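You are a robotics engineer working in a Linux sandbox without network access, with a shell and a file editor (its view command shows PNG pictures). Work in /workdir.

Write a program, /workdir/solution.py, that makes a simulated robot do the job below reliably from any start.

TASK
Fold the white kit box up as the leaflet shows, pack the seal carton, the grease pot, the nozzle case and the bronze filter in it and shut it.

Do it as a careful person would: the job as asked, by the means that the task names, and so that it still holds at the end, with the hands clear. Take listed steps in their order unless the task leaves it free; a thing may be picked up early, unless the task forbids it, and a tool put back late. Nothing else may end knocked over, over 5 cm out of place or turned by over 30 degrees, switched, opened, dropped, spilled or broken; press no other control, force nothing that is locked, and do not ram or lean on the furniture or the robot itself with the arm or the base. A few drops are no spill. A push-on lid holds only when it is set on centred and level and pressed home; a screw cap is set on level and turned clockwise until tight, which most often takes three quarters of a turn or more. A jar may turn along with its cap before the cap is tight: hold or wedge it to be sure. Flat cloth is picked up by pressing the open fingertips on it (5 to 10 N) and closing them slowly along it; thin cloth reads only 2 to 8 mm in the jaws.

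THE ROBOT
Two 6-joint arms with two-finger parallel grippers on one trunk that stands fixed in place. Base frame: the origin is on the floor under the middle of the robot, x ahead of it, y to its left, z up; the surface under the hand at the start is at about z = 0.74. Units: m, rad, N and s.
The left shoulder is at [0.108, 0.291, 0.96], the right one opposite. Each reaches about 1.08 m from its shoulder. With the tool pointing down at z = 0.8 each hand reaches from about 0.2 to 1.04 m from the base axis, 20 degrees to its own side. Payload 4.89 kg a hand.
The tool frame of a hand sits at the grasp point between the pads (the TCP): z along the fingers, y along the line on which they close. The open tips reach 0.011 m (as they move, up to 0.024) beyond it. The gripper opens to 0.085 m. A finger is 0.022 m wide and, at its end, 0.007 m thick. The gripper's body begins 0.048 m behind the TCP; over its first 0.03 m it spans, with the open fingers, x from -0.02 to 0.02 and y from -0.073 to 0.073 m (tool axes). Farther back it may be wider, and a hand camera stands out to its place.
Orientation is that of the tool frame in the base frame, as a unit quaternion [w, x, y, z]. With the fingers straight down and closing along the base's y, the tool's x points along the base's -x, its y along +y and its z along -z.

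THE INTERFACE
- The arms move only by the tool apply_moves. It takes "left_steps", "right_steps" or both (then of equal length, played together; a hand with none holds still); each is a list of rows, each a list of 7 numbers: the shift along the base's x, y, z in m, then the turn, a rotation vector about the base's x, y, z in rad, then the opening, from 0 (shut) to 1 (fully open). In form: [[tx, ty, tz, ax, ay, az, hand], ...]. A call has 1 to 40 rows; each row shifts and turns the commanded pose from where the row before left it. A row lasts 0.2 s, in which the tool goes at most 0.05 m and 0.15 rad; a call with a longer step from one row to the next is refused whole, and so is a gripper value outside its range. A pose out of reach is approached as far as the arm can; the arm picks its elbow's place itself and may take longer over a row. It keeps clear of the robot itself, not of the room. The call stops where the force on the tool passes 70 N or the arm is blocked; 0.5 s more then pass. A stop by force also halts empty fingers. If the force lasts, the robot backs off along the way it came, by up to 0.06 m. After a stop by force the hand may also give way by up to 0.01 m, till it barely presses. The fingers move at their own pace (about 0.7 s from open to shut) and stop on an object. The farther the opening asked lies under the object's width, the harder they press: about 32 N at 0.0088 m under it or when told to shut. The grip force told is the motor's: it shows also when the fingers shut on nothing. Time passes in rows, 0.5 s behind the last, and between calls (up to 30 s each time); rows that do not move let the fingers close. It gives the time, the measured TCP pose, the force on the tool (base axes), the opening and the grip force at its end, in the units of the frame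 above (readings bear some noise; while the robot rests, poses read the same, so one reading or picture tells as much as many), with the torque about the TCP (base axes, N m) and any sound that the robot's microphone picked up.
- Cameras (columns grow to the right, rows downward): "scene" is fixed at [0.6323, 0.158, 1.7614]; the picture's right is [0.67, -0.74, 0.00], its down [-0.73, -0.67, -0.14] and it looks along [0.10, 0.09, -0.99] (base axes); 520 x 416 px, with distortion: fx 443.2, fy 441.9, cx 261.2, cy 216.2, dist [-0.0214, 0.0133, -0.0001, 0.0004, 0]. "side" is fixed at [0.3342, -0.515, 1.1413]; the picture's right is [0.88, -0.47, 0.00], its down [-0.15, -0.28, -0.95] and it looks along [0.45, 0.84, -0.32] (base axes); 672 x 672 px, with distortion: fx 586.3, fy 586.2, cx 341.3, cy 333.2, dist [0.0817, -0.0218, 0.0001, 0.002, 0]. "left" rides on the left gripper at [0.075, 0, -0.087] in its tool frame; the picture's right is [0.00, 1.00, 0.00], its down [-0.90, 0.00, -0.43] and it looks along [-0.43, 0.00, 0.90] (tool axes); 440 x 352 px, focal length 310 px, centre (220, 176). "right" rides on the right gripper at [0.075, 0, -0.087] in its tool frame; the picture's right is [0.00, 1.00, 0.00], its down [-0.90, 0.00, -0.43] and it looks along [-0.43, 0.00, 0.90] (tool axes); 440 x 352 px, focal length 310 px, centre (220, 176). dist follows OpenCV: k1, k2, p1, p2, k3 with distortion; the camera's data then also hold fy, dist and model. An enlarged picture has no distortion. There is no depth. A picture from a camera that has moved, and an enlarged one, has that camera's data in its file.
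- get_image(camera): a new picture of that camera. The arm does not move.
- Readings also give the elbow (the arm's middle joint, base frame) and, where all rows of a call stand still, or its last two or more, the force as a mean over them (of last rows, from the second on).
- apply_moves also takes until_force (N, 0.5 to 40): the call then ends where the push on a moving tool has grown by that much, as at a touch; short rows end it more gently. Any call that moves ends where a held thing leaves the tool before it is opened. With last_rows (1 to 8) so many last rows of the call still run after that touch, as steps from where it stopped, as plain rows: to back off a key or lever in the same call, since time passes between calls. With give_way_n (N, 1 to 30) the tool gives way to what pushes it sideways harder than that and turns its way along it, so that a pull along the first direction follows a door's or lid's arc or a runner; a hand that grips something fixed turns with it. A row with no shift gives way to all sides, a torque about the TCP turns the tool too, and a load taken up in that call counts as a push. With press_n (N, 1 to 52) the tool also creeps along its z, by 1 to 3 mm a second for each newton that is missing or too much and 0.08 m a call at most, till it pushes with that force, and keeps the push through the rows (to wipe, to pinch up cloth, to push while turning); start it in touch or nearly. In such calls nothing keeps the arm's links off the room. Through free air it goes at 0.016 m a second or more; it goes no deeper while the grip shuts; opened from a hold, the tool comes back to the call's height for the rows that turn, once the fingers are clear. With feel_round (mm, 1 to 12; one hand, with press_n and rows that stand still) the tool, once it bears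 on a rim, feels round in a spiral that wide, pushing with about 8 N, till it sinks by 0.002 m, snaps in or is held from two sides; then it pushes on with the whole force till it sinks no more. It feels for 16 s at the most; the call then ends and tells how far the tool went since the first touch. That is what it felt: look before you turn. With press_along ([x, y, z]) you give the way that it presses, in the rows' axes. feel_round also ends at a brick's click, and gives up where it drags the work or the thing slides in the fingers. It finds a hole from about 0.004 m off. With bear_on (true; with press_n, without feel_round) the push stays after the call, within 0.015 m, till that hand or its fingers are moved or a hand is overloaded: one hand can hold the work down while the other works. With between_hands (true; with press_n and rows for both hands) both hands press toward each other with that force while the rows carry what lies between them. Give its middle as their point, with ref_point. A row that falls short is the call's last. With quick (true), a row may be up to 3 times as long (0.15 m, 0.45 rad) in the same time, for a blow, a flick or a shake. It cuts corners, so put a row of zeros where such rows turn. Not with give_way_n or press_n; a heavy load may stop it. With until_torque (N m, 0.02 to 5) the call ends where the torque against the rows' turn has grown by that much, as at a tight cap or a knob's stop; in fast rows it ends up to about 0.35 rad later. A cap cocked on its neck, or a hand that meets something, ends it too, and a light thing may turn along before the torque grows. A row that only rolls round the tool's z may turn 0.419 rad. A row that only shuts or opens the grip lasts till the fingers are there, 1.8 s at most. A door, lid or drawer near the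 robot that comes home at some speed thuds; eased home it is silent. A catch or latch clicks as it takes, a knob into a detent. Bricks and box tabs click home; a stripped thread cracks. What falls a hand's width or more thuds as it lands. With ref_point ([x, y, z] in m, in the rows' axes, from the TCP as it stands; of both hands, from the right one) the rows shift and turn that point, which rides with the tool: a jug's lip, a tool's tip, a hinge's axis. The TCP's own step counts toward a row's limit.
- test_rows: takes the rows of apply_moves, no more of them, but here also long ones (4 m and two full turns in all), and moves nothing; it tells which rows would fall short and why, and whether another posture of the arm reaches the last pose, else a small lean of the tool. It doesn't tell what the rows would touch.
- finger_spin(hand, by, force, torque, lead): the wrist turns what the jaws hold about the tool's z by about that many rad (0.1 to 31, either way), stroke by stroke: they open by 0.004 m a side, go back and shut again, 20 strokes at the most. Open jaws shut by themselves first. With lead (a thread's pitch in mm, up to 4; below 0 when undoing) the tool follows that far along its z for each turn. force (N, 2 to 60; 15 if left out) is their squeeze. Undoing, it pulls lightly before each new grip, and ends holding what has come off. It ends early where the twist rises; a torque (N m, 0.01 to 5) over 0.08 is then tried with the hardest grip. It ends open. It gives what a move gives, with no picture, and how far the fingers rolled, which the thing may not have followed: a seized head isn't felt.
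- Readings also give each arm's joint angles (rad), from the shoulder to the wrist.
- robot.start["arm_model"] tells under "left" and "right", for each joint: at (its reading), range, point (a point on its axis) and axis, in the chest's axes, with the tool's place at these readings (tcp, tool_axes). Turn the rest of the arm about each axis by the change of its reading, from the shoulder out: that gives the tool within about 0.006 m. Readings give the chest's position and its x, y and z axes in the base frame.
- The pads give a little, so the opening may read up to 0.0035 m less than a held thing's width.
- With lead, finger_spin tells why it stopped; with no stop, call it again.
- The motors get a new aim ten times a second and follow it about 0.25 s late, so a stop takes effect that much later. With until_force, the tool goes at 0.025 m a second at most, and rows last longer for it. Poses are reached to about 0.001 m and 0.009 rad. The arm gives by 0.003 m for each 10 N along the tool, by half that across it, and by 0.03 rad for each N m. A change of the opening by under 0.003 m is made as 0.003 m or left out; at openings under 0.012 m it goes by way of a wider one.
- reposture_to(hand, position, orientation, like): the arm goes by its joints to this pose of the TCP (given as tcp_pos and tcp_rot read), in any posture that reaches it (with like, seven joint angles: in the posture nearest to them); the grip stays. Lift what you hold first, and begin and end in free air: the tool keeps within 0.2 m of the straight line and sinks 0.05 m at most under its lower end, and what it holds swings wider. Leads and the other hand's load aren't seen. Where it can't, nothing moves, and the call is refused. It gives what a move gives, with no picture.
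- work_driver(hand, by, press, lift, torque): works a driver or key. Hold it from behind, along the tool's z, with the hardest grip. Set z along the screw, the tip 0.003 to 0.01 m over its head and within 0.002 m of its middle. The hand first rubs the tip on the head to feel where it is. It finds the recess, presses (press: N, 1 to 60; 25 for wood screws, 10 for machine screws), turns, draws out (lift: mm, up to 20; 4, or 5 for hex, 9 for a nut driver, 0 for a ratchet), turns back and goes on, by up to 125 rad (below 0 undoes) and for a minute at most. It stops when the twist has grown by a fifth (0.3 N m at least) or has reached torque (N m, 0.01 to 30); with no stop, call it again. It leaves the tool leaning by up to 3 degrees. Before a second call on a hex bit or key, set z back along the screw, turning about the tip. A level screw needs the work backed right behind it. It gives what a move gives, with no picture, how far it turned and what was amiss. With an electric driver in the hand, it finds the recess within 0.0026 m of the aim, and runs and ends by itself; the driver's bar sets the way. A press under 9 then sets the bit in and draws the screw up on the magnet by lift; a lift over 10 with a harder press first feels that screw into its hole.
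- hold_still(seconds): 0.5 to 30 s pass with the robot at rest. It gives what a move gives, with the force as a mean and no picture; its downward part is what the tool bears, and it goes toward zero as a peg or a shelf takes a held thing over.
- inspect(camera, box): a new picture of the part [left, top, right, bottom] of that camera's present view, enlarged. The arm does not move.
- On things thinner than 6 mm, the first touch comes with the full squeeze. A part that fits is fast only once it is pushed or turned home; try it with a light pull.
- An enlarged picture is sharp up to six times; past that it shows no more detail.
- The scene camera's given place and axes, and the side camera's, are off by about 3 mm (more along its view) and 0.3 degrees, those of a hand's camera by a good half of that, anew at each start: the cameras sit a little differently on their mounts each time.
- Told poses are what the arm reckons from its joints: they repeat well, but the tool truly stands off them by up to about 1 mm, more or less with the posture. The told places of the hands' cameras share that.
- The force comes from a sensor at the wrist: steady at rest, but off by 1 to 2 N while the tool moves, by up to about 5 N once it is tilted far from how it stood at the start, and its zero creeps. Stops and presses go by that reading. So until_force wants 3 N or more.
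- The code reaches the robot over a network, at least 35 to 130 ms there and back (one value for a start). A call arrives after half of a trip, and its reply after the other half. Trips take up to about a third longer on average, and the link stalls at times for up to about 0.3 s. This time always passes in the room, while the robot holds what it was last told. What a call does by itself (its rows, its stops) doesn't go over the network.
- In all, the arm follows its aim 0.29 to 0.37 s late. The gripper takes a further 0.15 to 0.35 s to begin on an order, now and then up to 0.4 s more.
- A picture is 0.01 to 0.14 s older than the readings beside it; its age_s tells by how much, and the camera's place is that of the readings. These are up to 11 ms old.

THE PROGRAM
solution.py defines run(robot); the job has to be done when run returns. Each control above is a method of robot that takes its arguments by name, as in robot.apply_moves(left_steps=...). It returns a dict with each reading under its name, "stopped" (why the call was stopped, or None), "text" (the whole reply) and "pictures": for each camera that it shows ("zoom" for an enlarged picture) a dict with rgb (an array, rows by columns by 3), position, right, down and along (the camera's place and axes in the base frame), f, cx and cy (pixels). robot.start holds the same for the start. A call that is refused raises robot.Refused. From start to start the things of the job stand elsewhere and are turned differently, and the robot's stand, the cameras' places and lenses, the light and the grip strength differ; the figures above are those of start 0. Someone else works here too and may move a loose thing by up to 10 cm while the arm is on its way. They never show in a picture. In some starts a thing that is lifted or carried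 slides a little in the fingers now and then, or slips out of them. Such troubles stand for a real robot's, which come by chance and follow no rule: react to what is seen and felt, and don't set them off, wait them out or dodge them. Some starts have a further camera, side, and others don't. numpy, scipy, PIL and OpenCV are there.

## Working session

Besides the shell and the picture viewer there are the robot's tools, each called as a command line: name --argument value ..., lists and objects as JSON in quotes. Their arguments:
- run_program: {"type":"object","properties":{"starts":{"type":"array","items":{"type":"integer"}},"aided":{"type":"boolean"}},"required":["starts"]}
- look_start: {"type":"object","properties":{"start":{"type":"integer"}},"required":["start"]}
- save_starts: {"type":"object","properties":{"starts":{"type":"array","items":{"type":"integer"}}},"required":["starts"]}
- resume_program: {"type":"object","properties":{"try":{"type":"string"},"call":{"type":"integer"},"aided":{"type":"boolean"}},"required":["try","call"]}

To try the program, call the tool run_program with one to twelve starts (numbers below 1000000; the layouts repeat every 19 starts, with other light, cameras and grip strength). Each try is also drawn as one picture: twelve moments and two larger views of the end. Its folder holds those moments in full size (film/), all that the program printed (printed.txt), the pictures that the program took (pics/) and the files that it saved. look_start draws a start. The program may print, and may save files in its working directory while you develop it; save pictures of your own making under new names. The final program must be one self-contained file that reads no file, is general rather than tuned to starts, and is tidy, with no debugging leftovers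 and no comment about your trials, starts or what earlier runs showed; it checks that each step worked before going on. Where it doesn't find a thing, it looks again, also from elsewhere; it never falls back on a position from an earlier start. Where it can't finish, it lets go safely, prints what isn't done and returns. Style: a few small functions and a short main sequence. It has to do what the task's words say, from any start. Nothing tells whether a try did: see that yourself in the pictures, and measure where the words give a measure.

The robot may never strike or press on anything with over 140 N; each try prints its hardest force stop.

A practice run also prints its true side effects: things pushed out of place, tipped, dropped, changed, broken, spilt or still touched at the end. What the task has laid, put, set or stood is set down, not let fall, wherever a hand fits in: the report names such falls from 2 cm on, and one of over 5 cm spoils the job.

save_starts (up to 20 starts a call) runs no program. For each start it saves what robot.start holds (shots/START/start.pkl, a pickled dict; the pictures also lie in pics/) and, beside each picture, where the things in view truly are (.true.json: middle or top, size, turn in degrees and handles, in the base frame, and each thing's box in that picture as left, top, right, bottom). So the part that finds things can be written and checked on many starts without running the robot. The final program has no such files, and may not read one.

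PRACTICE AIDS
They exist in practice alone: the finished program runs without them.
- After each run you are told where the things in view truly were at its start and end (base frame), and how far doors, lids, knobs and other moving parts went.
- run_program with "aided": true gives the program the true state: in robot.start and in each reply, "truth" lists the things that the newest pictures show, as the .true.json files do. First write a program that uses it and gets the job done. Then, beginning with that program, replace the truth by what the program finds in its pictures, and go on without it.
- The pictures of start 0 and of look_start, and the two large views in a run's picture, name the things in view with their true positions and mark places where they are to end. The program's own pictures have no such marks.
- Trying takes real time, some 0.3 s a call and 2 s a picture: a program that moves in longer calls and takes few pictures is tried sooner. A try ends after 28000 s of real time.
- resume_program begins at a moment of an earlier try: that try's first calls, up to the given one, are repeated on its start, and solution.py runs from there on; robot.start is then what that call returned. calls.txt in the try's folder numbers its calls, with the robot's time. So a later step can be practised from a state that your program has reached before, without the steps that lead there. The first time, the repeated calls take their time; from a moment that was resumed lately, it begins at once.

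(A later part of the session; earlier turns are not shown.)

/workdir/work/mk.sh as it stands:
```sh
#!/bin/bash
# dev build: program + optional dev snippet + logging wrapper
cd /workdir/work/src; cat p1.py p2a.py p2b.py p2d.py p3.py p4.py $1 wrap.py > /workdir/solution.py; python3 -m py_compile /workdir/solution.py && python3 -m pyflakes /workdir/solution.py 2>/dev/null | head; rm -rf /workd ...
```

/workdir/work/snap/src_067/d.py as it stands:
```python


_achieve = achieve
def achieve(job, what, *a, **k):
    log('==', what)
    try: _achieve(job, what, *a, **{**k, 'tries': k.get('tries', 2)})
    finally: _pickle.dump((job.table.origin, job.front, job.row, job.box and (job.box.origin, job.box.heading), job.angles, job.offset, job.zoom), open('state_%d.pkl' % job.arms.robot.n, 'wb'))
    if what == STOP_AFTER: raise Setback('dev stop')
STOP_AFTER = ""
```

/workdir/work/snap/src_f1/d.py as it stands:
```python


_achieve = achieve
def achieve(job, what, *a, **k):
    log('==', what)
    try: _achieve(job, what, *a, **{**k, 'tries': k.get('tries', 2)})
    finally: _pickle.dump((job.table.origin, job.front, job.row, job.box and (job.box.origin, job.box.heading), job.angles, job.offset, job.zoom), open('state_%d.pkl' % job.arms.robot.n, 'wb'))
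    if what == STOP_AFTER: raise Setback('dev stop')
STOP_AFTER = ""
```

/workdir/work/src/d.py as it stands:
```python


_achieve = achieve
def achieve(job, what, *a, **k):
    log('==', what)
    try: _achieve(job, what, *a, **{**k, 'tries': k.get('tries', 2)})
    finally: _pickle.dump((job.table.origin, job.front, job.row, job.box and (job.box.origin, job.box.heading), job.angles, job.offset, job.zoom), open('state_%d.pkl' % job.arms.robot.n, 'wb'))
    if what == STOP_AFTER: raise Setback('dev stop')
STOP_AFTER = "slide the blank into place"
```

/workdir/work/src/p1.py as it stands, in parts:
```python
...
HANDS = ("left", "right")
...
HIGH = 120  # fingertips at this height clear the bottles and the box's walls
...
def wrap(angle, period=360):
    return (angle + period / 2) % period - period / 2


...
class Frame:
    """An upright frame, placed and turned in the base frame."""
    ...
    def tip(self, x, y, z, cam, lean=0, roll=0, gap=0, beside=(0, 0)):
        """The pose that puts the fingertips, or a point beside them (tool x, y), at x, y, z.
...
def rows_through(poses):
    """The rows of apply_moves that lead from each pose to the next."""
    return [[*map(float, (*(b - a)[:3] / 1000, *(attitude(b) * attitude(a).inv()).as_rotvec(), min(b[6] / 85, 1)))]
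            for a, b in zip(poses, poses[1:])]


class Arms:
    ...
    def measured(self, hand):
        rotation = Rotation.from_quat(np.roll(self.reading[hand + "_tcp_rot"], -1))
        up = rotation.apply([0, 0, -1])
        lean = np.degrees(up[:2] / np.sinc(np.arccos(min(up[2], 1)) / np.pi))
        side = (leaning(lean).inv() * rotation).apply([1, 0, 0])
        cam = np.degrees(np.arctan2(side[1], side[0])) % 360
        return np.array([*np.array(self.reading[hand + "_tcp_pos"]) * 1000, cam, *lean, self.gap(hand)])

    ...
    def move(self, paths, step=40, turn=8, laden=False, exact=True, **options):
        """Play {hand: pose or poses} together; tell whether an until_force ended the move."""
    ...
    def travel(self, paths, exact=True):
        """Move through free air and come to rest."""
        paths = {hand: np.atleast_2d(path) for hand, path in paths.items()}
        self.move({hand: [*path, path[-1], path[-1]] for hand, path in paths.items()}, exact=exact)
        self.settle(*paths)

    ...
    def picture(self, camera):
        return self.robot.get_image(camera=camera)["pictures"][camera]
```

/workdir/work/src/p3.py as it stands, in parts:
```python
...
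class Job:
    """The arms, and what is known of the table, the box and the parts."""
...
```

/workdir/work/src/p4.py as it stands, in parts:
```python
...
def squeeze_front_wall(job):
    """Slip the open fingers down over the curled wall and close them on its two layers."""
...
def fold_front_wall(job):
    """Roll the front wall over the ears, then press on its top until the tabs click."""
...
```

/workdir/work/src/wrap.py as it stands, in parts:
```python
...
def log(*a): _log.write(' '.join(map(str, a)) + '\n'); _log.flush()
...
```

run_program --starts '[991,995,1004,990,989,1003]'

```text
start 991: the program ran to its end; ended at 1135 s after 477 calls; force stops 1, the hardest at 70 N; side effects: none; picture: runs/073_start991/film.png
truly, at the start (base frame, m): white kit box middle [0.56, 0.115, 0.741], turned -75.0 degrees; seal carton middle [0.511, 0.365, 0.749], turned 91.0 degrees; white kit box inside top [0.561, 0.116, 0.743], turned -75.0 degrees; grease pot middle [0.409, 0.296, 0.75], turned -128.0 degrees; nozzle case middle [0.596, -0.065, 0.749], turned -88.0 degrees; bronze filter middle [0.529, -0.059, 0.751], turned 28.0 degrees; blue flush bottle middle [0.403, -0.124, 0.782], turned 22.0 degrees; white kit box right front ear middle [0.497, -0.013, 0.741], turned to -0.0 degrees (shut 90.0, open 0.0); green primer bottle middle [0.403, -0.182, 0.777], turned 22.0 degrees; black caddy middle [0.585, -0.24, 0.753], turned 0.0 degrees; white kit box right side middle [0.587, 0.011, 0.741], turned to 0.0 degrees (shut 90.0, open 0.0); yellow oil bottle middle [0.403, -0.24, 0.779], turned 22.0 degrees; white kit box left back ear middle [0.62, 0.242, 0.741], turned to 0.0 degrees (shut 90.0, open 0.0); white kit box left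 side middle [0.532, 0.22, 0.741], turned to 0.0 degrees (shut 90.0, open 0.0); white kit box right back ear middle [0.674, 0.033, 0.741], turned to 0.0 degrees (shut 90.0, open 0.0); white kit box left lid wing middle [0.708, 0.255, 0.741], turned to 0.0 degrees (shut 90.0, open 0.0)
truly, at the end (base frame, m): white kit box middle [0.497, 0.167, 0.741], turned -92.0 degrees; seal carton middle [0.482, 0.203, 0.752], turned -1.0 degrees; white kit box inside top [0.498, 0.167, 0.743], turned -92.0 degrees; grease pot middle [0.537, 0.202, 0.753], turned -76.0 degrees; nozzle case middle [0.484, 0.131, 0.752], turned 178.0 degrees; bronze filter middle [0.538, 0.13, 0.754], turned 41.0 degrees; yellow oil bottle middle [0.403, -0.24, 0.779], turned 22.0 degrees; green primer bottle middle [0.403, -0.182, 0.777], turned 22.0 degrees; purple threadlocker bottle middle [0.403, -0.298, 0.775], turned 22.0 degrees; blue flush bottle middle [0.403, -0.124, 0.782], turned 22.0 degrees; white kit box left lid wing middle [0.504, 0.248, 0.768], turned to 93.0 degrees (shut 90.0, open 0.0); white kit box left side middle [0.5, 0.254, 0.763], turned to 89.5 degrees (shut 90.0, open 0.0); black caddy middle [0.585, -0.24, 0.753], turned 0.0 degrees; white kit box left front ear middle [0.433, 0.23, 0.763], turned to 89.5 degrees (shut 90.0, open 0.0); red sealant bottle middle [0.403, -0.356, 0.775], turned 22.0 degrees; white kit box wall top middle [0.431, 0.17, 0.785], turned to 88.7 degrees (shut 90.0, open 0.0)
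truly, parts that move: white kit box right front ear turns from 90 (shut) to 0 (open) degrees: -0 at the start, -27.9 to 171.4 on the way, 89.5 at the end; white kit box right side turns from 90 (shut) to 0 (open) degrees: 0 at the start, 0 to 146.3 on the way, 89.1 at the end; white kit box left back ear turns from 90 (shut) to 0 (open) degrees: 0 at the start, -57.7 to 166.7 on the way, 89.3 at the end; white kit box left side turns from 90 (shut) to 0 (open) degrees: 0 at the start, -0.1 to 154.1 on the way, 89.5 at the end; white kit box right back ear turns from 90 (shut) to 0 (open) degrees: 0 at the start, -27.9 to 170.9 on the way, 89.3 at the end; white kit box left lid wing turns from 90 (shut) to 0 (open) degrees: 0 at the start, 0 to 172 on the way, 93 at the end; white kit box left front ear turns from 90 (shut) to 0 (open) degrees: -0 at the start, -57.8 to 166 on the way, 89.5 at the end; white kit box front wall turns from 90 (shut) to 0 (open) degrees: -0 at the start, -0 to 89.8 on the way, 89.3 at the end
Trouble (set the parts aside): the seal carton is not where it was.
Trouble (set the parts aside): stopped in row 18 (left hand): the held thing left the tool; the commanded pose is now the measured one.
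Trouble (set the parts aside): stopped in row 6 (left hand): the held thing left the tool; the commanded pose is now the measured one.
The box is folded, packed and shut.

start 995: the program ran to its end; ended at 1063 s after 453 calls; force stops 0; side effects: none; picture: runs/073_start995/film.png
truly, at the start (base frame, m): white kit box middle [0.647, 0.076, 0.741], turned -101.0 degrees; seal carton middle [0.645, 0.393, 0.749], turned -2.0 degrees; white kit box inside top [0.649, 0.076, 0.743], turned -101.0 degrees; grease pot middle [0.7, 0.288, 0.75], turned 132.0 degrees; nozzle case middle [0.506, -0.065, 0.749], turned -21.0 degrees; bronze filter middle [0.76, -0.071, 0.753], turned 65.0 degrees; blue flush bottle middle [0.503, -0.124, 0.782], turned 22.0 degrees; green primer bottle middle [0.503, -0.182, 0.777], turned 22.0 degrees; yellow oil bottle middle [0.503, -0.24, 0.779], turned 22.0 degrees; purple threadlocker bottle middle [0.503, -0.298, 0.775], turned 22.0 degrees; black caddy middle [0.685, -0.24, 0.753], turned 0.0 degrees; white kit box right front ear middle [0.535, -0.012, 0.741], turned to -0.0 degrees (shut 90.0, open 0.0); white kit box right side middle [0.626, -0.03, 0.741], turned to 0.0 degrees (shut 90.0, open 0.0); red sealant bottle middle [0.503, -0.356, 0.775], turned 22.0 degrees; white kit box right back ear middle [0.714, -0.048, 0.742], turned to 0.0 degrees (shut 90.0, open 0.0); white kit box left side middle [0.668, 0.182, 0.741], turned to 0.0 degrees (shut 90.0, open 0.0)
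truly, at the end (base frame, m): white kit box middle [0.535, 0.165, 0.741], turned -90.0 degrees; seal carton middle [0.517, 0.201, 0.752], turned 0.0 degrees; white kit box inside top [0.536, 0.165, 0.743], turned -90.0 degrees; grease pot middle [0.572, 0.202, 0.753], turned 134.0 degrees; nozzle case middle [0.518, 0.131, 0.752], turned -180.0 degrees; bronze filter middle [0.577, 0.131, 0.754], turned 65.0 degrees; yellow oil bottle middle [0.503, -0.24, 0.779], turned 22.0 degrees; green primer bottle middle [0.503, -0.182, 0.777], turned 22.0 degrees; purple threadlocker bottle middle [0.503, -0.298, 0.775], turned 22.0 degrees; blue flush bottle middle [0.503, -0.124, 0.782], turned 22.0 degrees; white kit box left front ear middle [0.469, 0.224, 0.763], turned to 89.5 degrees (shut 90.0, open 0.0); white kit box left lid wing middle [0.539, 0.246, 0.768], turned to 93.0 degrees (shut 90.0, open 0.0); red sealant bottle middle [0.503, -0.356, 0.775], turned 22.0 degrees; white kit box left side middle [0.534, 0.252, 0.763], turned to 89.5 degrees (shut 90.0, open 0.0); white kit box wall top middle [0.469, 0.165, 0.785], turned to 90.4 degrees (shut 90.0, open 0.0); white kit box lid flap middle [0.477, 0.165, 0.767], turned to 86.3 degrees (shut 90.0, open 0.0)
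truly, parts that move: white kit box right front ear turns from 90 (shut) to 0 (open) degrees: -0 at the start, -33.1 to 168.5 on the way, 89.5 at the end; white kit box right side turns from 90 (shut) to 0 (open) degrees: 0 at the start, 0 to 147.7 on the way, 89.3 at the end; white kit box right back ear turns from 90 (shut) to 0 (open) degrees: 0 at the start, -33 to 168.3 on the way, 89.3 at the end; white kit box left side turns from 90 (shut) to 0 (open) degrees: 0 at the start, 0 to 149.7 on the way, 89.5 at the end; white kit box left front ear turns from 90 (shut) to 0 (open) degrees: 0 at the start, -41.6 to 171.3 on the way, 89.5 at the end; white kit box inner wall turns from 90 (shut) to 0 (open) degrees: 0 at the start, 0 to 109.1 on the way, 88.7 at the end; white kit box wall top turns from 90 (shut) to 0 (open) degrees: 0 at the start, -0.2 to 98 on the way, 90.4 at the end; white kit box front wall turns from 90 (shut) to 0 (open) degrees: -0 at the start, -0.1 to 89.9 on the way, 89.3 at the end
The box is folded, packed and shut.

start 1004: the program ran to its end; ended at 1218 s after 527 calls; force stops 0; side effects: none; picture: runs/073_start1004/film.png
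truly, at the start (base frame, m): white kit box middle [0.658, 0.165, 0.741], turned -81.0 degrees; seal carton middle [0.609, 0.364, 0.749], turned 140.0 degrees; white kit box inside top [0.659, 0.165, 0.743], turned -81.0 degrees; grease pot middle [0.787, 0.354, 0.75], turned 123.0 degrees; nozzle case middle [0.74, -0.039, 0.749], turned -138.0 degrees; bronze filter middle [0.874, -0.071, 0.751], turned 142.0 degrees; blue flush bottle middle [0.603, -0.124, 0.782], turned 22.0 degrees; green primer bottle middle [0.603, -0.182, 0.777], turned 22.0 degrees; yellow oil bottle middle [0.603, -0.24, 0.779], turned 22.0 degrees; white kit box left front ear middle [0.548, 0.256, 0.741], turned to -0.0 degrees (shut 90.0, open 0.0); white kit box left side middle [0.64, 0.271, 0.741], turned to 0.0 degrees (shut 90.0, open 0.0); purple threadlocker bottle middle [0.603, -0.298, 0.775], turned 22.0 degrees; white kit box wall top middle [0.543, 0.146, 0.741], turned to -0.0 degrees (shut 90.0, open 0.0); white kit box front wall middle [0.568, 0.15, 0.741], turned to -0.0 degrees (shut 90.0, open 0.0); white kit box inner wall middle [0.519, 0.142, 0.741], turned to -0.0 degrees (shut 90.0, open 0.0); white kit box right front ear middle [0.583, 0.043, 0.741], turned to -0.0 degrees (shut 90.0, open 0.0)
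truly, at the end (base frame, m): white kit box middle [0.638, 0.163, 0.741], turned -89.0 degrees; seal carton middle [0.614, 0.199, 0.752], turned -178.0 degrees; white kit box inside top [0.64, 0.163, 0.743], turned -89.0 degrees; grease pot middle [0.673, 0.199, 0.753], turned 124.0 degrees; nozzle case middle [0.625, 0.125, 0.752], turned -178.0 degrees; bronze filter middle [0.679, 0.128, 0.754], turned -138.0 degrees; yellow oil bottle middle [0.603, -0.24, 0.779], turned 22.0 degrees; green primer bottle middle [0.603, -0.182, 0.777], turned 22.0 degrees; purple threadlocker bottle middle [0.603, -0.298, 0.775], turned 22.0 degrees; blue flush bottle middle [0.603, -0.124, 0.782], turned 22.0 degrees; white kit box left front ear middle [0.571, 0.221, 0.763], turned to 89.5 degrees (shut 90.0, open 0.0); red sealant bottle middle [0.603, -0.356, 0.775], turned 22.0 degrees; white kit box wall top middle [0.572, 0.161, 0.784], turned to 90.9 degrees (shut 90.0, open 0.0); white kit box left side middle [0.636, 0.25, 0.763], turned to 89.3 degrees (shut 90.0, open 0.0); white kit box left lid wing middle [0.641, 0.244, 0.768], turned to 93.0 degrees (shut 90.0, open 0.0); white kit box front wall middle [0.569, 0.161, 0.763], turned to 89.3 degrees (shut 90.0, open 0.0)
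truly, parts that move: white kit box left front ear turns from 90 (shut) to 0 (open) degrees: -0 at the start, -37.8 to 167.7 on the way, 89.5 at the end; white kit box left side turns from 90 (shut) to 0 (open) degrees: 0 at the start, 0 to 148.8 on the way, 89.3 at the end; white kit box wall top turns from 90 (shut) to 0 (open) degrees: -0 at the start, -1.1 to 97.1 on the way, 90.9 at the end; white kit box front wall turns from 90 (shut) to 0 (open) degrees: -0 at the start, -0.1 to 89.9 on the way, 89.3 at the end; white kit box inner wall turns from 90 (shut) to 0 (open) degrees: -0 at the start, -0.5 to 100.2 on the way, 88.2 at the end; white kit box right front ear turns from 90 (shut) to 0 (open) degrees: -0 at the start, -28.3 to 166.4 on the way, 89.5 at the end; white kit box left back ear turns from 90 (shut) to 0 (open) degrees: 0 at the start, -37.8 to 169.8 on the way, 89.3 at the end; white kit box right side turns from 90 (shut) to 0 (open) degrees: 0 at the start, 0 to 146.6 on the way, 89.2 at the end
Trouble (pack the parts): stopped in row 5 (left hand): the held thing left the tool; the commanded pose is now the measured one.
Trouble (pack the parts): stopped in row 5 (left hand): the held thing left the tool; the commanded pose is now the measured one.
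The box is folded, packed and shut.

start 990: the program ran to its end; ended at 1055 s after 444 calls; force stops 0; side effects: none; picture: runs/073_start990/film.png
truly, at the start (base frame, m): white kit box middle [0.66, 0.184, 0.741], turned -87.0 degrees; seal carton middle [0.603, 0.348, 0.749], turned 41.0 degrees; white kit box inside top [0.662, 0.184, 0.743], turned -87.0 degrees; grease pot middle [0.544, 0.423, 0.75], turned 160.0 degrees; nozzle case middle [0.755, -0.027, 0.749], turned -154.0 degrees; bronze filter middle [0.603, -0.001, 0.751], turned 156.0 degrees; blue flush bottle middle [0.503, -0.074, 0.782], turned 22.0 degrees; green primer bottle middle [0.503, -0.132, 0.777], turned 22.0 degrees; yellow oil bottle middle [0.503, -0.19, 0.779], turned 22.0 degrees; white kit box left front ear middle [0.561, 0.287, 0.741], turned to -0.0 degrees (shut 90.0, open 0.0); purple threadlocker bottle middle [0.503, -0.248, 0.775], turned 22.0 degrees; black caddy middle [0.685, -0.19, 0.753], turned 0.0 degrees; white kit box right front ear middle [0.573, 0.071, 0.741], turned to -0.0 degrees (shut 90.0, open 0.0); white kit box left side middle [0.654, 0.292, 0.741], turned to 0.0 degrees (shut 90.0, open 0.0); red sealant bottle middle [0.503, -0.306, 0.775], turned 22.0 degrees; white kit box right side middle [0.666, 0.076, 0.741], turned to 0.0 degrees (shut 90.0, open 0.0)
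truly, at the end (base frame, m): white kit box middle [0.539, 0.16, 0.741], turned -90.0 degrees; seal carton middle [0.525, 0.195, 0.752], turned 0.0 degrees; white kit box inside top [0.54, 0.16, 0.743], turned -90.0 degrees; grease pot middle [0.579, 0.196, 0.753], turned 160.0 degrees; nozzle case middle [0.528, 0.123, 0.752], turned 1.0 degrees; bronze filter middle [0.582, 0.124, 0.754], turned 157.0 degrees; yellow oil bottle middle [0.503, -0.19, 0.779], turned 22.0 degrees; purple threadlocker bottle middle [0.503, -0.248, 0.775], turned 22.0 degrees; green primer bottle middle [0.503, -0.132, 0.777], turned 22.0 degrees; red sealant bottle middle [0.503, -0.306, 0.775], turned 22.0 degrees; blue flush bottle middle [0.503, -0.074, 0.782], turned 22.0 degrees; white kit box left front ear middle [0.472, 0.219, 0.763], turned to 89.5 degrees (shut 90.0, open 0.0); white kit box left lid wing middle [0.542, 0.241, 0.768], turned to 93.1 degrees (shut 90.0, open 0.0); white kit box left side middle [0.538, 0.247, 0.763], turned to 89.6 degrees (shut 90.0, open 0.0); white kit box wall top middle [0.473, 0.16, 0.784], turned to 92.9 degrees (shut 90.0, open 0.0); white kit box lid flap middle [0.481, 0.16, 0.767], turned to 86.4 degrees (shut 90.0, open 0.0)
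truly, parts that move: white kit box left front ear turns from 90 (shut) to 0 (open) degrees: -0 at the start, -43.9 to 170 on the way, 89.5 at the end; white kit box right front ear turns from 90 (shut) to 0 (open) degrees: -0 at the start, -37.4 to 167.5 on the way, 89.5 at the end; white kit box left side turns from 90 (shut) to 0 (open) degrees: 0 at the start, 0 to 150.3 on the way, 89.6 at the end; white kit box right side turns from 90 (shut) to 0 (open) degrees: 0 at the start, 0 to 148.7 on the way, 89.5 at the end; white kit box inner wall turns from 90 (shut) to 0 (open) degrees: 0 at the start, -0.3 to 108.6 on the way, 86.1 at the end; white kit box wall top turns from 90 (shut) to 0 (open) degrees: -0 at the start, -0.8 to 97.8 on the way, 92.9 at the end; white kit box front wall turns from 90 (shut) to 0 (open) degrees: -0 at the start, -0.1 to 89.9 on the way, 89.3 at the end; white kit box left back ear turns from 90 (shut) to 0 (open) degrees: 0 at the start, -43.8 to 169 on the way, 89.3 at the end
The box is folded, packed and shut.

start 989: the program ran to its end; ended at 719 s after 288 calls; force stops 0; side effects: none; picture: runs/073_start989/film.png
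truly, at the start (base frame, m): white kit box middle [0.673, 0.153, 0.741], turned -117.0 degrees; seal carton middle [0.888, 0.272, 0.749], turned 16.0 degrees; white kit box inside top [0.674, 0.153, 0.743], turned -117.0 degrees; grease pot middle [0.634, 0.423, 0.75], turned 2.0 degrees; nozzle case middle [0.572, -0.04, 0.749], turned -50.0 degrees; bronze filter middle [0.679, -0.049, 0.751], turned -1.0 degrees; blue flush bottle middle [0.553, -0.124, 0.782], turned 22.0 degrees; green primer bottle middle [0.553, -0.182, 0.777], turned 22.0 degrees; white kit box right side middle [0.624, 0.057, 0.741], turned to 0.0 degrees (shut 90.0, open 0.0); white kit box left front ear middle [0.638, 0.292, 0.741], turned to -0.0 degrees (shut 90.0, open 0.0); white kit box right front ear middle [0.541, 0.098, 0.741], turned to -0.0 degrees (shut 90.0, open 0.0); yellow oil bottle middle [0.553, -0.24, 0.779], turned 22.0 degrees; white kit box inner wall middle [0.547, 0.216, 0.741], turned to 0.0 degrees (shut 90.0, open 0.0); white kit box right back ear middle [0.705, 0.017, 0.741], turned to 0.0 degrees (shut 90.0, open 0.0); white kit box wall top middle [0.569, 0.205, 0.741], turned to -0.0 degrees (shut 90.0, open 0.0); white kit box front wall middle [0.592, 0.194, 0.741], turned to -0.0 degrees (shut 90.0, open 0.0)
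truly, at the end (base frame, m): white kit box middle [0.588, 0.163, 0.741], turned -91.0 degrees; seal carton middle [0.547, 0.407, 0.749], turned 90.0 degrees; white kit box inside top [0.59, 0.163, 0.743], turned -91.0 degrees; grease pot middle [0.634, 0.423, 0.75], turned 2.0 degrees; nozzle case middle [0.718, 0.408, 0.749], turned -90.0 degrees; bronze filter middle [0.794, 0.411, 0.751], turned 44.0 degrees; yellow oil bottle middle [0.553, -0.24, 0.779], turned 22.0 degrees; green primer bottle middle [0.553, -0.182, 0.777], turned 22.0 degrees; purple threadlocker bottle middle [0.553, -0.298, 0.775], turned 22.0 degrees; blue flush bottle middle [0.553, -0.124, 0.782], turned 22.0 degrees; white kit box left front ear middle [0.524, 0.224, 0.763], turned to 89.5 degrees (shut 90.0, open 0.0); red sealant bottle middle [0.553, -0.356, 0.775], turned 22.0 degrees; white kit box left side middle [0.59, 0.25, 0.763], turned to 89.6 degrees (shut 90.0, open 0.0); white kit box wall top middle [0.522, 0.164, 0.786], turned to 70.6 degrees (shut 90.0, open 0.0); white kit box front wall middle [0.519, 0.164, 0.763], turned to 89.3 degrees (shut 90.0, open 0.0); white kit box inner wall middle [0.527, 0.164, 0.766], turned to 104.0 degrees (shut 90.0, open 0.0)
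truly, parts that move: white kit box right side turns from 90 (shut) to 0 (open) degrees: 0 at the start, 0 to 146.4 on the way, 88.1 at the end; white kit box left front ear turns from 90 (shut) to 0 (open) degrees: -0 at the start, -44.6 to 167.7 on the way, 89.5 at the end; white kit box right front ear turns from 90 (shut) to 0 (open) degrees: -0 at the start, -27.9 to 169.4 on the way, 89.5 at the end; white kit box inner wall turns from 90 (shut) to 0 (open) degrees: 0 at the start, -0.7 to 110.5 on the way, 104 at the end; white kit box right back ear turns from 90 (shut) to 0 (open) degrees: 0 at the start, -27.9 to 169.6 on the way, 87.3 at the end; white kit box wall top turns from 90 (shut) to 0 (open) degrees: -0 at the start, -1.2 to 93.4 on the way, 70.6 at the end; white kit box front wall turns from 90 (shut) to 0 (open) degrees: -0 at the start, -0.1 to 90 on the way, 89.3 at the end; white kit box left side turns from 90 (shut) to 0 (open) degrees: 0 at the start, 0 to 150.5 on the way, 89.6 at the end
Not done: lock the front wall, and all that follows it.

start 1003: the program ran to its end; ended at 1266 s after 545 calls; force stops 0; side effects: none; picture: runs/073_start1003/film.png
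truly, at the start (base frame, m): white kit box middle [0.724, 0.149, 0.741], turned -57.0 degrees; seal carton middle [0.624, 0.361, 0.749], turned -20.0 degrees; white kit box inside top [0.725, 0.149, 0.743], turned -57.0 degrees; grease pot middle [0.753, 0.409, 0.75], turned -43.0 degrees; nozzle case middle [0.707, -0.032, 0.751], turned 66.0 degrees; bronze filter middle [0.82, -0.014, 0.751], turned -148.0 degrees; green primer bottle middle [0.603, -0.132, 0.777], turned 22.0 degrees; yellow oil bottle middle [0.603, -0.19, 0.779], turned 22.0 degrees; blue flush bottle middle [0.603, -0.074, 0.782], turned 22.0 degrees; purple threadlocker bottle middle [0.603, -0.248, 0.775], turned 22.0 degrees; red sealant bottle middle [0.603, -0.306, 0.775], turned 22.0 degrees; black caddy middle [0.785, -0.19, 0.753], turned 0.0 degrees; white kit box left side middle [0.665, 0.239, 0.741], turned to 0.0 degrees (shut 90.0, open 0.0); white kit box left front ear middle [0.588, 0.189, 0.741], turned to -0.0 degrees (shut 90.0, open 0.0); white kit box right front ear middle [0.705, 0.007, 0.741], turned to -0.0 degrees (shut 90.0, open 0.0); white kit box left back ear middle [0.741, 0.288, 0.741], turned to 0.0 degrees (shut 90.0, open 0.0)
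truly, at the end (base frame, m): white kit box middle [0.639, 0.162, 0.741], turned -89.0 degrees; seal carton middle [0.622, 0.194, 0.752], turned 2.0 degrees; white kit box inside top [0.641, 0.162, 0.743], turned -89.0 degrees; grease pot middle [0.675, 0.197, 0.753], turned -42.0 degrees; nozzle case middle [0.628, 0.124, 0.752], turned 1.0 degrees; bronze filter middle [0.683, 0.124, 0.754], turned -147.0 degrees; yellow oil bottle middle [0.603, -0.19, 0.779], turned 22.0 degrees; purple threadlocker bottle middle [0.603, -0.248, 0.775], turned 22.0 degrees; red sealant bottle middle [0.603, -0.306, 0.775], turned 22.0 degrees; green primer bottle middle [0.603, -0.132, 0.777], turned 22.0 degrees; white kit box left front ear middle [0.572, 0.22, 0.763], turned to 89.5 degrees (shut 90.0, open 0.0); blue flush bottle middle [0.603, -0.074, 0.782], turned 22.0 degrees; white kit box wall top middle [0.573, 0.16, 0.784], turned to 91.7 degrees (shut 90.0, open 0.0); white kit box left side middle [0.637, 0.248, 0.763], turned to 89.8 degrees (shut 90.0, open 0.0); white kit box left lid wing middle [0.642, 0.243, 0.768], turned to 94.0 degrees (shut 90.0, open 0.0); white kit box front wall middle [0.57, 0.16, 0.763], turned to 89.3 degrees (shut 90.0, open 0.0)
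truly, parts that move: white kit box left side turns from 90 (shut) to 0 (open) degrees: 0 at the start, 0 to 151.1 on the way, 89.8 at the end; white kit box left front ear turns from 90 (shut) to 0 (open) degrees: -0 at the start, -46.8 to 167.6 on the way, 89.5 at the end; white kit box right front ear turns from 90 (shut) to 0 (open) degrees: -0 at the start, -27.9 to 167.7 on the way, 89.5 at the end; white kit box left back ear turns from 90 (shut) to 0 (open) degrees: 0 at the start, -46.8 to 167.9 on the way, 89.3 at the end; white kit box wall top turns from 90 (shut) to 0 (open) degrees: -0 at the start, -0.7 to 97.5 on the way, 91.7 at the end; white kit box front wall turns from 90 (shut) to 0 (open) degrees: -0 at the start, -0.1 to 89.9 on the way, 89.3 at the end; white kit box inner wall turns from 90 (shut) to 0 (open) degrees: -0 at the start, -0.2 to 108.1 on the way, 87.3 at the end; white kit box left lid wing turns from 90 (shut) to 0 (open) degrees: 0 at the start, 0 to 172 on the way, 94 at the end
The box is folded, packed and shut.
```

```bash
cd /workdir; sed -n 175,290p runs/073_start989/calls.txt | sed 's/apply_moves/am/; s/get_image/IMG/' | tr '\n' ';'; echo; cat work/src/res.py; cat work/st.py; ls runs/073_start989/pics | tail -12
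```

```text
175 423.2 s am;176 428.9 s am;177 429.0 s IMG;178 432.2 s am;179 432.3 s IMG;180 438.8 s am;181 438.9 s IMG;182 441.1 s am;183 441.2 s IMG;184 445.2 s am;185 446.5 s am;186 450.0 s am;187 451.8 s am;188 453.8 s am;189 459.8 s am;190 461.1 s am;191 463.9 s am;192 466.2 s am;193 472.2 s am;194 473.5 s am;195 475.4 s am;196 477.0 s am;197 479.3 s am;198 480.7 s am;199 482.1 s am;200 485.7 s am;201 485.7 s IMG;202 489.0 s am;203 489.1 s IMG;204 491.5 s am;205 491.5 s IMG;206 493.6 s am;207 493.7 s IMG;208 497.4 s am;209 498.7 s am;210 502.3 s am;211 504.0 s am;212 505.1 s am;213 508.6 s am;214 510.1 s am;215 511.3 s am;216 512.2 s am;217 513.1 s am;218 514.1 s am;219 515.0 s am;220 516.1 s am;221 517.2 s am;222 518.8 s am;223 520.3 s am;224 522.0 s am;225 523.7 s am;226 525.4 s am;227 527.8 s am;228 528.7 s am;229 531.2 s am;230 539.7 s am;231 544.3 s hold_still;232 547.2 s am;233 549.7 s am;234 551.4 s am;235 553.0 s am;236 555.0 s am;237 556.5 s am;238 558.5 s am;239 560.7 s am;240 562.6 s am;241 563.5 s am;242 564.8 s am;243 566.5 s am;244 568.0 s am;245 569.6 s am;246 571.1 s am;247 572.6 s am;248 574.8 s am;249 575.9 s am;250 577.4 s am;251 578.9 s am;252 582.0 s am;253 588.9 s am;254 591.1 s am;255 598.0 s am;256 600.3 s am;257 607.0 s am;258 608.5 s am;259 612.0 s am;260 612.1 s IMG;261 616.6 s am;262 623.3 s am;263 625.4 s am;264 632.2 s am;265 634.5 s am;266 641.2 s am;267 642.7 s am;268 646.4 s am;269 646.5 s IMG;270 651.0 s am;271 657.9 s am;272 660.0 s am;273 666.9 s am;274 669.2 s am;275 676.0 s am;276 677.5 s am;277 681.0 s am;278 681.1 s IMG;279 685.5 s am;280 692.3 s am;281 694.4 s am;282 701.1 s am;283 703.4 s am;284 710.3 s am;285 711.8 s am;286 715.4 s am;287 715.4 s IMG;288 719.2 s am;
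def restore(robot, st):
    job = Job(robot)
    o, job.front, job.row, b, job.angles, job.offset, job.zoom = st
    job.table = Frame(*o); job.box = Frame(*b[0], b[1]); job.offset = np.array(job.offset)
    for h in HANDS:
        if job.arms.aim[h][6] < 3: job.arms.aim[h][6] = 0
    return job
import pickle,sys,numpy as np,glob
o,f,r,b,a,off,z=pickle.load(open(glob.glob(f'/workdir/runs/{sys.argv[1]}*/state_{sys.argv[2]}.pkl')[0],'rb'))
L=lambda v:[round(float(x),2) for x in v]
print('ST =',(L(o),float(f),float(r),(L(b[0]),round(float(b[1]),2)),{k:round(float(v),1) for k,v in a.items()},L(off),float(z)))
246_left.json
246_left.png
248_left.json
248_left.png
305_left.json
305_left.png
315_left.json
315_left.png
325_left.json
325_left.png
335_left.json
335_left.png
```

View /workdir/runs/073_start989/film.png

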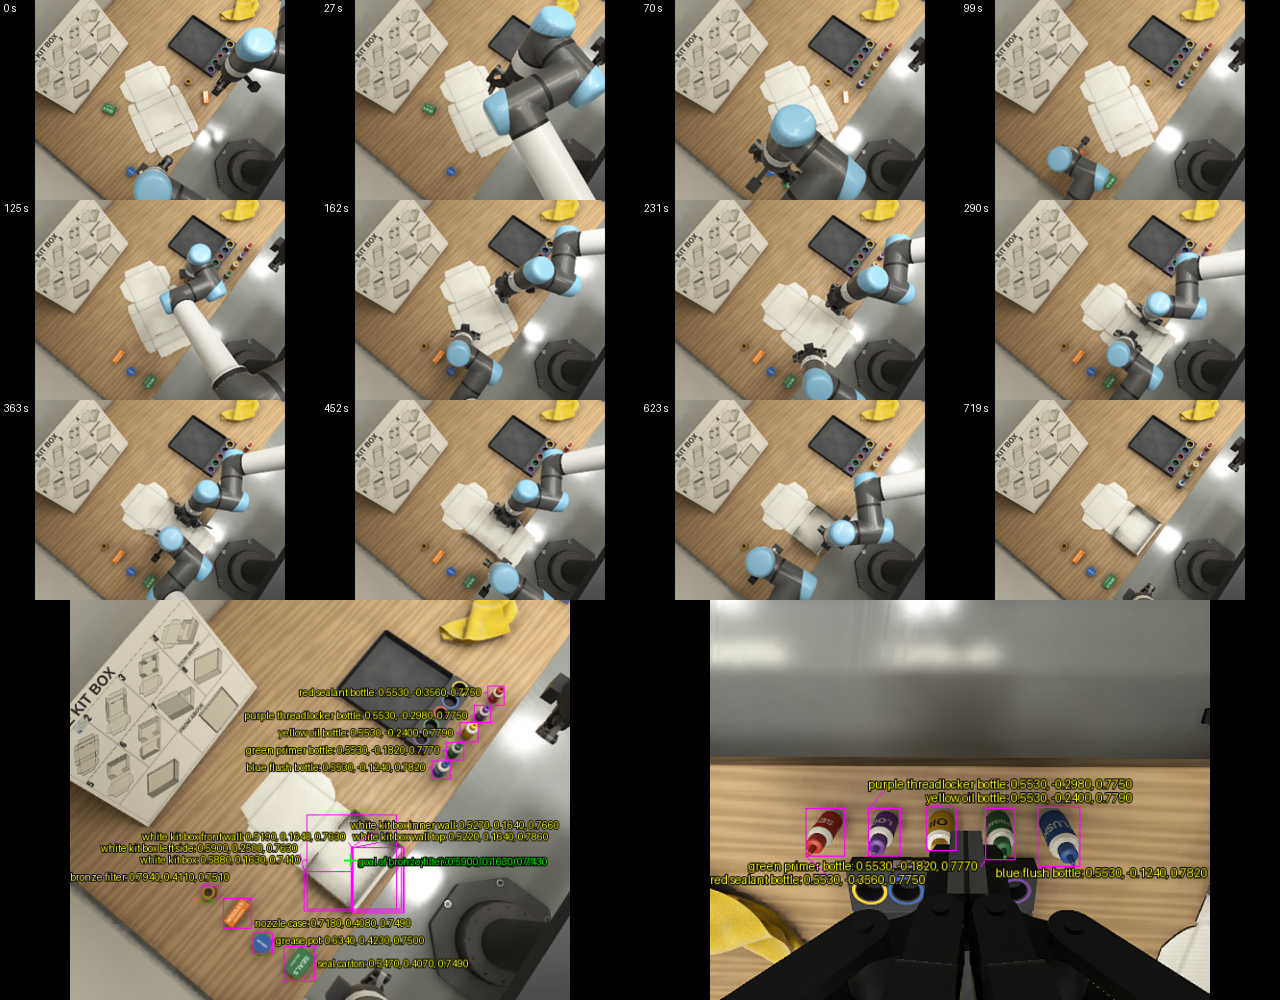

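```bash
cd /workdir/work; W=170 ./lg 067_start34 "== lock" 60 | sed -n 22,60p; (cat src/res.py; cat <<'E'
def infer(robot, pose_in_box):
    job = Job(robot)
    m = job.arms.measured("right")
    f = Frame(0, 0, 0, m[3] + 90)
    job.box = Frame(*(m[:3] - pose_in_box(f)[:3]), wrap(m[3] + 90))
    job.table = Frame(0, 0, job.box.origin[2]); job.front = 500; job.row = 410
    for h in HANDS:
        if job.arms.aim[h][6] < 3: job.arms.aim[h][6] = 0
    log('box', job.box.origin, job.box.heading)
    return job
def dev(robot):
    job = infer(robot, lambda f: f.tip(-50, -10, 100, -90, roll=-10))
    job.arms.picture('scene')
    squeeze_front_wall(job)
    fold_front_wall(job)
E
) > src/d.py; ./mk.sh d.py
```

```text
288 699s wait<roll_front_wall | IW=57 WT=96
289 702s roll_front_wall R(-52 -11 100.2)F(-1 0 -0)g0 | RFE=87 IW=30 WT=55 FW=50 LFE=88 RS=88
290 705s squeeze_front_wall R(-77 -12 44.6)F(-2 1 0)g68 | 
291 706s squeeze_front_wall R(-59 -12 48.5)F(-3 0 0)g69 | FW=59
292 708s squeeze_front_wall R(-50 -12 49.8)F(-3 0 -1)g56 | RFE=89 FW=82 LFE=89
293 710s squeeze_front_wall R(-57 -11 47.7)F(-5 0 0)g49 | RFE=88 IW=39 WT=50 FW=77
294 711s squeeze_front_wall R(-55 -11 43.9)F(-5 2 2)g48 | IW=46 WT=52 FW=78
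295 713s squeeze_front_wall R(-55 -11 39.8)F(-6 -1 9)g47 | IW=48 WT=58
296 715s squeeze_front_wall R(-54 -11 27.5)F(-2 -1 5)g44 | RFE=89 IW=54 WT=69 FW=80
297 716s squeeze_front_wall R(-55 -11 16.7)F(2 -0 2)g37 | IW=70 WT=68 FW=84 RS=89
298 718s squeeze_front_wall R(-56 -11 7.9)F(0 -0 2)g34 | IW=63 WT=82 FW=87 STOP: 3 (right hand): the held thing left the tool
299 718s squeeze_front_wall R(-56 -11 7.4)F(2 -2 1)g34 | WT=83
301 722s squeeze_front_wall R(-56 -11 7.0)F(-1 0 0)g29 | IW=67 FW=88 BW=1 box=(637,164,1,t1)
302 725s squeeze_front_wall R(-58 -11 6.2)F(-0 0 0)g23 | RFE=90 IW=74 WT=87 LFE=90 BW=0 box=(637,163,1,t1)
303 726s squeeze_front_wall R(-60 -11 5.9)F(-0 -0 0)g21 | IW=79 WT=85 box=(636,163,1,t1)
304 728s squeeze_front_wall R(-62 -11 5.6)F(-1 0 0)g16 | IW=96 WT=75 FW=89 box=(635,163,1,t1)
305 730s grip<squeeze_front_wall R(-65 -11 6.2)F(-0 0 0)g9 | IW=108 WT=72 FW=90 box=(638,163,1,t0)
306 731s squeeze_front_wall R(-65 -11 3.6)F(-1 -0 4)g9 | 
307 733s grip<squeeze_front_wall R(-64 -11 4.3)F(-1 0 1)g30 | IW=103 WT=76 box=(637,163,1,t0)
309 737s travel L(61 199 119.8)F(0 -0 0)g0 R(-61 -1 70.1)F(-1 -0 -0)g0 | 
310 744s fold_front_wall R(-60 -1 55.3)F(-1 -0 -0)g0 | IW=89 WT=90 FW=89 heard: click, click
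   fit 0.99 e0 (637.9 162.0 0.87) {'front wall': 88}
== fold the right wing up
   fit 0.99 e0 (638.9 162.6 1.01) {'right wing': 2}
319 770s hold_down<take_hold<fold_wing L(171 45 4.9)F(-4 -1 30)g46 | 
320 773s push<peel<fold_wing R(169 -132 19.4)F(-1 -0 0)g0 | box=(638,163,1,t0)
321 776s lower<peel<fold_wing R(169 -133 0.0)F(-1 1 1)g0 |  STOP:touch
322 777s push<peel<fold_wing R(169 -122 0.0)F(-1 -2 4)g0 | 
323 778s push<peel<fold_wing R(170 -121 0.1)F(-4 -13 4)g0 | 
324 779s push<peel<fold_wing R(170 -120 0.1)F(-3 -15 4)g0 | 
325 780s push<peel<fold_wing R(170 -121 0.1)F(-1 -17 4)g0 | box=(638,164,1,t0)
326 781s push<peel<fold_wing R(170 -121 0.1)F(1 -16 3)g0 | 
327 782s push<peel<fold_wing R(170 -120 0.7)F(1 -15 0)g0 | RW=1
328 783s push<peel<fold_wing R(170 -120 2.6)F(1 -15 -0)g0 | RW=4
329 784s push<peel<fold_wing R(170 -119 6.6)F(-0 -17 -0)g0 | RW=11
330 785s push<peel<fold_wing R(170 -118 10.6)F(-0 -16 0)g0 | RW=18
331 786s push<peel<fold_wing R(170 -116 15.8)F(-0 -16 3)g0 | RW=28
332 787s push<peel<fold_wing R(170 -113 21.7)F(-2 -14 6)g0 | RW=40 box=(638,165,1,t0)
333 788s push<peel<fold_wing R(170 -108 27.0)F(-3 -13 8)g0 | RW=52
```

resume_program --try "073_start989" --call 232 --aided true

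```text
start 989: the program ran to its end; ended at 592 s after 23 calls; force stops 0; side effects: none; picture: runs/074_start989/film.png
truly, at the start (base frame, m): white kit box middle [0.673, 0.153, 0.741], turned -117.0 degrees; seal carton middle [0.888, 0.272, 0.749], turned 16.0 degrees; white kit box inside top [0.674, 0.153, 0.743], turned -117.0 degrees; grease pot middle [0.634, 0.423, 0.75], turned 2.0 degrees; nozzle case middle [0.572, -0.04, 0.749], turned -50.0 degrees; bronze filter middle [0.679, -0.049, 0.751], turned -1.0 degrees; blue flush bottle middle [0.553, -0.124, 0.782], turned 22.0 degrees; green primer bottle middle [0.553, -0.182, 0.777], turned 22.0 degrees; white kit box right side middle [0.624, 0.057, 0.741], turned to 0.0 degrees (shut 90.0, open 0.0); white kit box left front ear middle [0.638, 0.292, 0.741], turned to -0.0 degrees (shut 90.0, open 0.0); white kit box right front ear middle [0.541, 0.098, 0.741], turned to -0.0 degrees (shut 90.0, open 0.0); yellow oil bottle middle [0.553, -0.24, 0.779], turned 22.0 degrees; white kit box inner wall middle [0.547, 0.216, 0.741], turned to 0.0 degrees (shut 90.0, open 0.0); white kit box right back ear middle [0.705, 0.017, 0.741], turned to 0.0 degrees (shut 90.0, open 0.0); white kit box wall top middle [0.569, 0.205, 0.741], turned to -0.0 degrees (shut 90.0, open 0.0); white kit box front wall middle [0.592, 0.194, 0.741], turned to -0.0 degrees (shut 90.0, open 0.0)
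truly, at the end (base frame, m): white kit box middle [0.586, 0.162, 0.742], turned -91.0 degrees; seal carton middle [0.547, 0.407, 0.749], turned 90.0 degrees; white kit box inside top [0.587, 0.162, 0.743], turned -91.0 degrees; grease pot middle [0.634, 0.423, 0.75], turned 2.0 degrees; nozzle case middle [0.718, 0.408, 0.749], turned -90.0 degrees; bronze filter middle [0.794, 0.411, 0.751], turned 44.0 degrees; white kit box wall top middle [0.52, 0.163, 0.785], turned to 86.7 degrees (shut 90.0, open 0.0); white kit box inner wall middle [0.524, 0.163, 0.764], turned to 92.3 degrees (shut 90.0, open 0.0); white kit box front wall middle [0.516, 0.163, 0.763], turned to 89.3 degrees (shut 90.0, open 0.0); white kit box right front ear middle [0.519, 0.103, 0.763], turned to 89.5 degrees (shut 90.0, open 0.0); white kit box left front ear middle [0.521, 0.223, 0.763], turned to 89.5 degrees (shut 90.0, open 0.0); white kit box left side middle [0.587, 0.249, 0.763], turned to 89.4 degrees (shut 90.0, open 0.0); white kit box right side middle [0.584, 0.075, 0.763], turned to 89.0 degrees (shut 90.0, open 0.0); white kit box left back ear middle [0.654, 0.223, 0.763], turned to 86.2 degrees (shut 90.0, open 0.0); white kit box right back ear middle [0.652, 0.098, 0.763], turned to 87.0 degrees (shut 90.0, open 0.0); white kit box back wall middle [0.677, 0.161, 0.742], turned to -0.0 degrees (shut 90.0, open 0.0)
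truly, parts that move: white kit box right side turns from 90 (shut) to 0 (open) degrees: 0 at the start, 0 to 146.4 on the way, 89 at the end; white kit box left front ear turns from 90 (shut) to 0 (open) degrees: -0 at the start, -44.6 to 167.7 on the way, 89.5 at the end; white kit box right front ear turns from 90 (shut) to 0 (open) degrees: -0 at the start, -27.9 to 169.4 on the way, 89.5 at the end; white kit box inner wall turns from 90 (shut) to 0 (open) degrees: 0 at the start, -0.7 to 109.1 on the way, 92.3 at the end; white kit box right back ear turns from 90 (shut) to 0 (open) degrees: 0 at the start, -27.9 to 169.6 on the way, 87 at the end; white kit box wall top turns from 90 (shut) to 0 (open) degrees: -0 at the start, -1.2 to 93.4 on the way, 86.7 at the end; white kit box front wall turns from 90 (shut) to 0 (open) degrees: -0 at the start, -0.1 to 90 on the way, 89.3 at the end; white kit box left side turns from 90 (shut) to 0 (open) degrees: 0 at the start, 0 to 150.5 on the way, 89.4 at the end
```

```bash
cd /workdir/work; W=170 ./lg 074 "box" 60; for r in 067_start23 067_start27 067_start28 067_start31 067_start33; do echo $r; W=150 ./lg $r "== lock" 60 | grep -A8 "g1[5-7] " | grep -v "fit\|==" | head -8; done
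```

```text
box [586.67757091 162.19819862 740.26765238] -1.057237756421955
2 550s squeeze_front_wall<dev R(-81 -10 44.8)F(-2 0 1)g69 | 
3 552s squeeze_front_wall<dev R(-63 -10 49.0)F(-2 -1 0)g69 | LS=89 FW=55
4 553s squeeze_front_wall<dev R(-53 -9 50.1)F(-3 1 0)g55 | LFE=89 FW=78 RFE=88
5 554s squeeze_front_wall<dev R(-59 -10 47.1)F(-3 -2 1)g40 | WT=54 FW=80
6 557s squeeze_front_wall<dev R(-57 -9 41.6)F(-2 1 2)g40 | IW=39 WT=63
7 559s squeeze_front_wall<dev R(-57 -9 33.9)F(-2 -0 2)g39 | IW=45 WT=71 FW=81 RFE=89
8 560s squeeze_front_wall<dev R(-57 -9 25.2)F(0 -0 3)g37 | IW=55 WT=76 RS=89 FW=84
9 562s squeeze_front_wall<dev R(-59 -10 15.9)F(1 -0 2)g34 | IW=60 WT=84 FW=87
10 563s squeeze_front_wall<dev R(-59 -9 7.9)F(0 -0 2)g34 | IW=59 WT=92 LFE=90 FW=88 RFE=90
12 566s squeeze_front_wall<dev R(-57 -9 6.8)F(-0 -1 0)g28 | LBE=86 BW=1 IW=87 WT=65 FW=87 box=(587,162,-1,t2) STOP: 3 (right hand): the held thing left the tool
13 568s squeeze_front_wall<dev R(-57 -10 8.0)F(-1 -0 -0)g28 | IW=86 WT=66 box=(586,162,-1,t2)
14 571s squeeze_front_wall<dev R(-59 -9 8.5)F(-1 -1 -0)g23 | BW=0 WT=74 FW=88 box=(585,161,-1,t1)
15 572s squeeze_front_wall<dev R(-62 -10 7.9)F(-0 -0 0)g17 | IW=93 WT=77 LFE=90 FW=89 RFE=90 box=(585,162,-1,t1)
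16 574s squeeze_front_wall<dev R(-64 -9 7.7)F(-1 -0 0)g13 | IW=104 WT=71 box=(584,162,-1,t1)
17 576s grip<squeeze_front_wall<dev R(-66 -10 8.3)F(-0 -0 0)g9 | BW=-1 IW=109 FW=90 box=(586,162,-1,t0)
18 577s squeeze_front_wall<dev R(-66 -10 4.6)F(-1 0 1)g9 | BW=-0
19 578s grip<squeeze_front_wall<dev R(-66 -10 5.3)F(-1 0 1)g30 | IW=105 WT=74
21 583s travel<dev L(61 200 121.2)F(-1 0 -0)g0 R(-61 0 71.1)F(-2 -0 0)g0 | 
22 590s fold_front_wall<dev R(-61 -0 54.8)F(-1 0 -1)g0 | IW=92 WT=87 FW=89 heard: click, click
067_start23
067_start27
067_start28
067_start31
067_start33
```

```bash
cd /workdir/work; (cat src/res.py; cat <<'E'
def dev(robot):
    job = Job(robot)
    job.box = Frame(586.68, 162.2, 740.27, -1.057)
    job.table = Frame(0, 0, job.box.origin[2]); job.front = 500; job.row = 410
    for h in HANDS:
        if job.arms.aim[h][6] < 3: job.arms.aim[h][6] = 0
    arms, box = job.arms, job.box
    log(robot.start['text'][:300], {k: v.get('now') for k, v in robot.T.items()})
    job.arms.picture('scene')
    arms.travel({"right": [box.tip(-62, 0, 70, -90)] * 4, "left": [box.tip(60, 200, HIGH, 90)] * 4})
    for z in (50, 47, 45, 43, 41, 39, 37, 35, 35, 55):
        arms.move({"right": box.tip(-62, 0, z, -90)}, step=2)
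E
) > src/d.py; ./mk.sh d.py
```

```text
(no output)
```

resume_program --try "073_start989" --call 251 --aided true

```text
start 989: the program ran to its end; ended at 595 s after 12 calls; force stops 0; side effects: none; picture: runs/075_start989/film.png
truly, at the start (base frame, m): white kit box middle [0.673, 0.153, 0.741], turned -117.0 degrees; seal carton middle [0.888, 0.272, 0.749], turned 16.0 degrees; white kit box inside top [0.674, 0.153, 0.743], turned -117.0 degrees; grease pot middle [0.634, 0.423, 0.75], turned 2.0 degrees; nozzle case middle [0.572, -0.04, 0.749], turned -50.0 degrees; bronze filter middle [0.679, -0.049, 0.751], turned -1.0 degrees; blue flush bottle middle [0.553, -0.124, 0.782], turned 22.0 degrees; green primer bottle middle [0.553, -0.182, 0.777], turned 22.0 degrees; white kit box right side middle [0.624, 0.057, 0.741], turned to 0.0 degrees (shut 90.0, open 0.0); white kit box left front ear middle [0.638, 0.292, 0.741], turned to -0.0 degrees (shut 90.0, open 0.0); white kit box right front ear middle [0.541, 0.098, 0.741], turned to -0.0 degrees (shut 90.0, open 0.0); yellow oil bottle middle [0.553, -0.24, 0.779], turned 22.0 degrees; white kit box inner wall middle [0.547, 0.216, 0.741], turned to 0.0 degrees (shut 90.0, open 0.0); white kit box right back ear middle [0.705, 0.017, 0.741], turned to 0.0 degrees (shut 90.0, open 0.0); white kit box wall top middle [0.569, 0.205, 0.741], turned to -0.0 degrees (shut 90.0, open 0.0); white kit box front wall middle [0.592, 0.194, 0.741], turned to -0.0 degrees (shut 90.0, open 0.0)
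truly, at the end (base frame, m): white kit box middle [0.587, 0.162, 0.742], turned -91.0 degrees; seal carton middle [0.547, 0.407, 0.749], turned 90.0 degrees; white kit box inside top [0.589, 0.162, 0.743], turned -91.0 degrees; bronze filter middle [0.794, 0.411, 0.751], turned 44.0 degrees; white kit box wall top middle [0.521, 0.163, 0.786], turned to 70.3 degrees (shut 90.0, open 0.0); white kit box inner wall middle [0.525, 0.163, 0.766], turned to 107.3 degrees (shut 90.0, open 0.0); white kit box front wall middle [0.518, 0.163, 0.763], turned to 89.6 degrees (shut 90.0, open 0.0); white kit box right front ear middle [0.52, 0.103, 0.764], turned to 89.6 degrees (shut 90.0, open 0.0); white kit box left side middle [0.589, 0.249, 0.763], turned to 89.6 degrees (shut 90.0, open 0.0); white kit box right side middle [0.586, 0.075, 0.763], turned to 88.5 degrees (shut 90.0, open 0.0); white kit box right back ear middle [0.653, 0.098, 0.764], turned to 87.3 degrees (shut 90.0, open 0.0); white kit box left back ear middle [0.656, 0.223, 0.763], turned to 86.5 degrees (shut 90.0, open 0.0); white kit box back wall middle [0.678, 0.16, 0.741], turned to -0.0 degrees (shut 90.0, open 0.0); white kit box left lid wing middle [0.768, 0.257, 0.742], turned to 0.0 degrees (shut 90.0, open 0.0); white kit box lid middle [0.764, 0.159, 0.742], turned to 0.0 degrees (shut 90.0, open 0.0); white kit box right lid wing middle [0.764, 0.061, 0.742], turned to 0.0 degrees (shut 90.0, open 0.0)
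truly, parts that move: white kit box right side turns from 90 (shut) to 0 (open) degrees: 0 at the start, 0 to 89.7 on the way, 88.5 at the end; white kit box left front ear turns from 90 (shut) to 0 (open) degrees: -0 at the start, -0 to -0 on the way, -0 at the end; white kit box right front ear turns from 90 (shut) to 0 (open) degrees: -0 at the start, -0 to 89.6 on the way, 89.6 at the end; white kit box inner wall turns from 90 (shut) to 0 (open) degrees: 0 at the start, 0 to 110.5 on the way, 107.3 at the end; white kit box right back ear turns from 90 (shut) to 0 (open) degrees: 0 at the start, 0 to 87.6 on the way, 87.3 at the end; white kit box wall top turns from 90 (shut) to 0 (open) degrees: -0 at the start, -0 to 74.9 on the way, 70.3 at the end; white kit box front wall turns from 90 (shut) to 0 (open) degrees: -0 at the start, -0 to 90 on the way, 89.6 at the end; white kit box left back ear turns from 90 (shut) to 0 (open) degrees: 86.8 at the start, 86.5 to 86.8 on the way, 86.5 at the end
```

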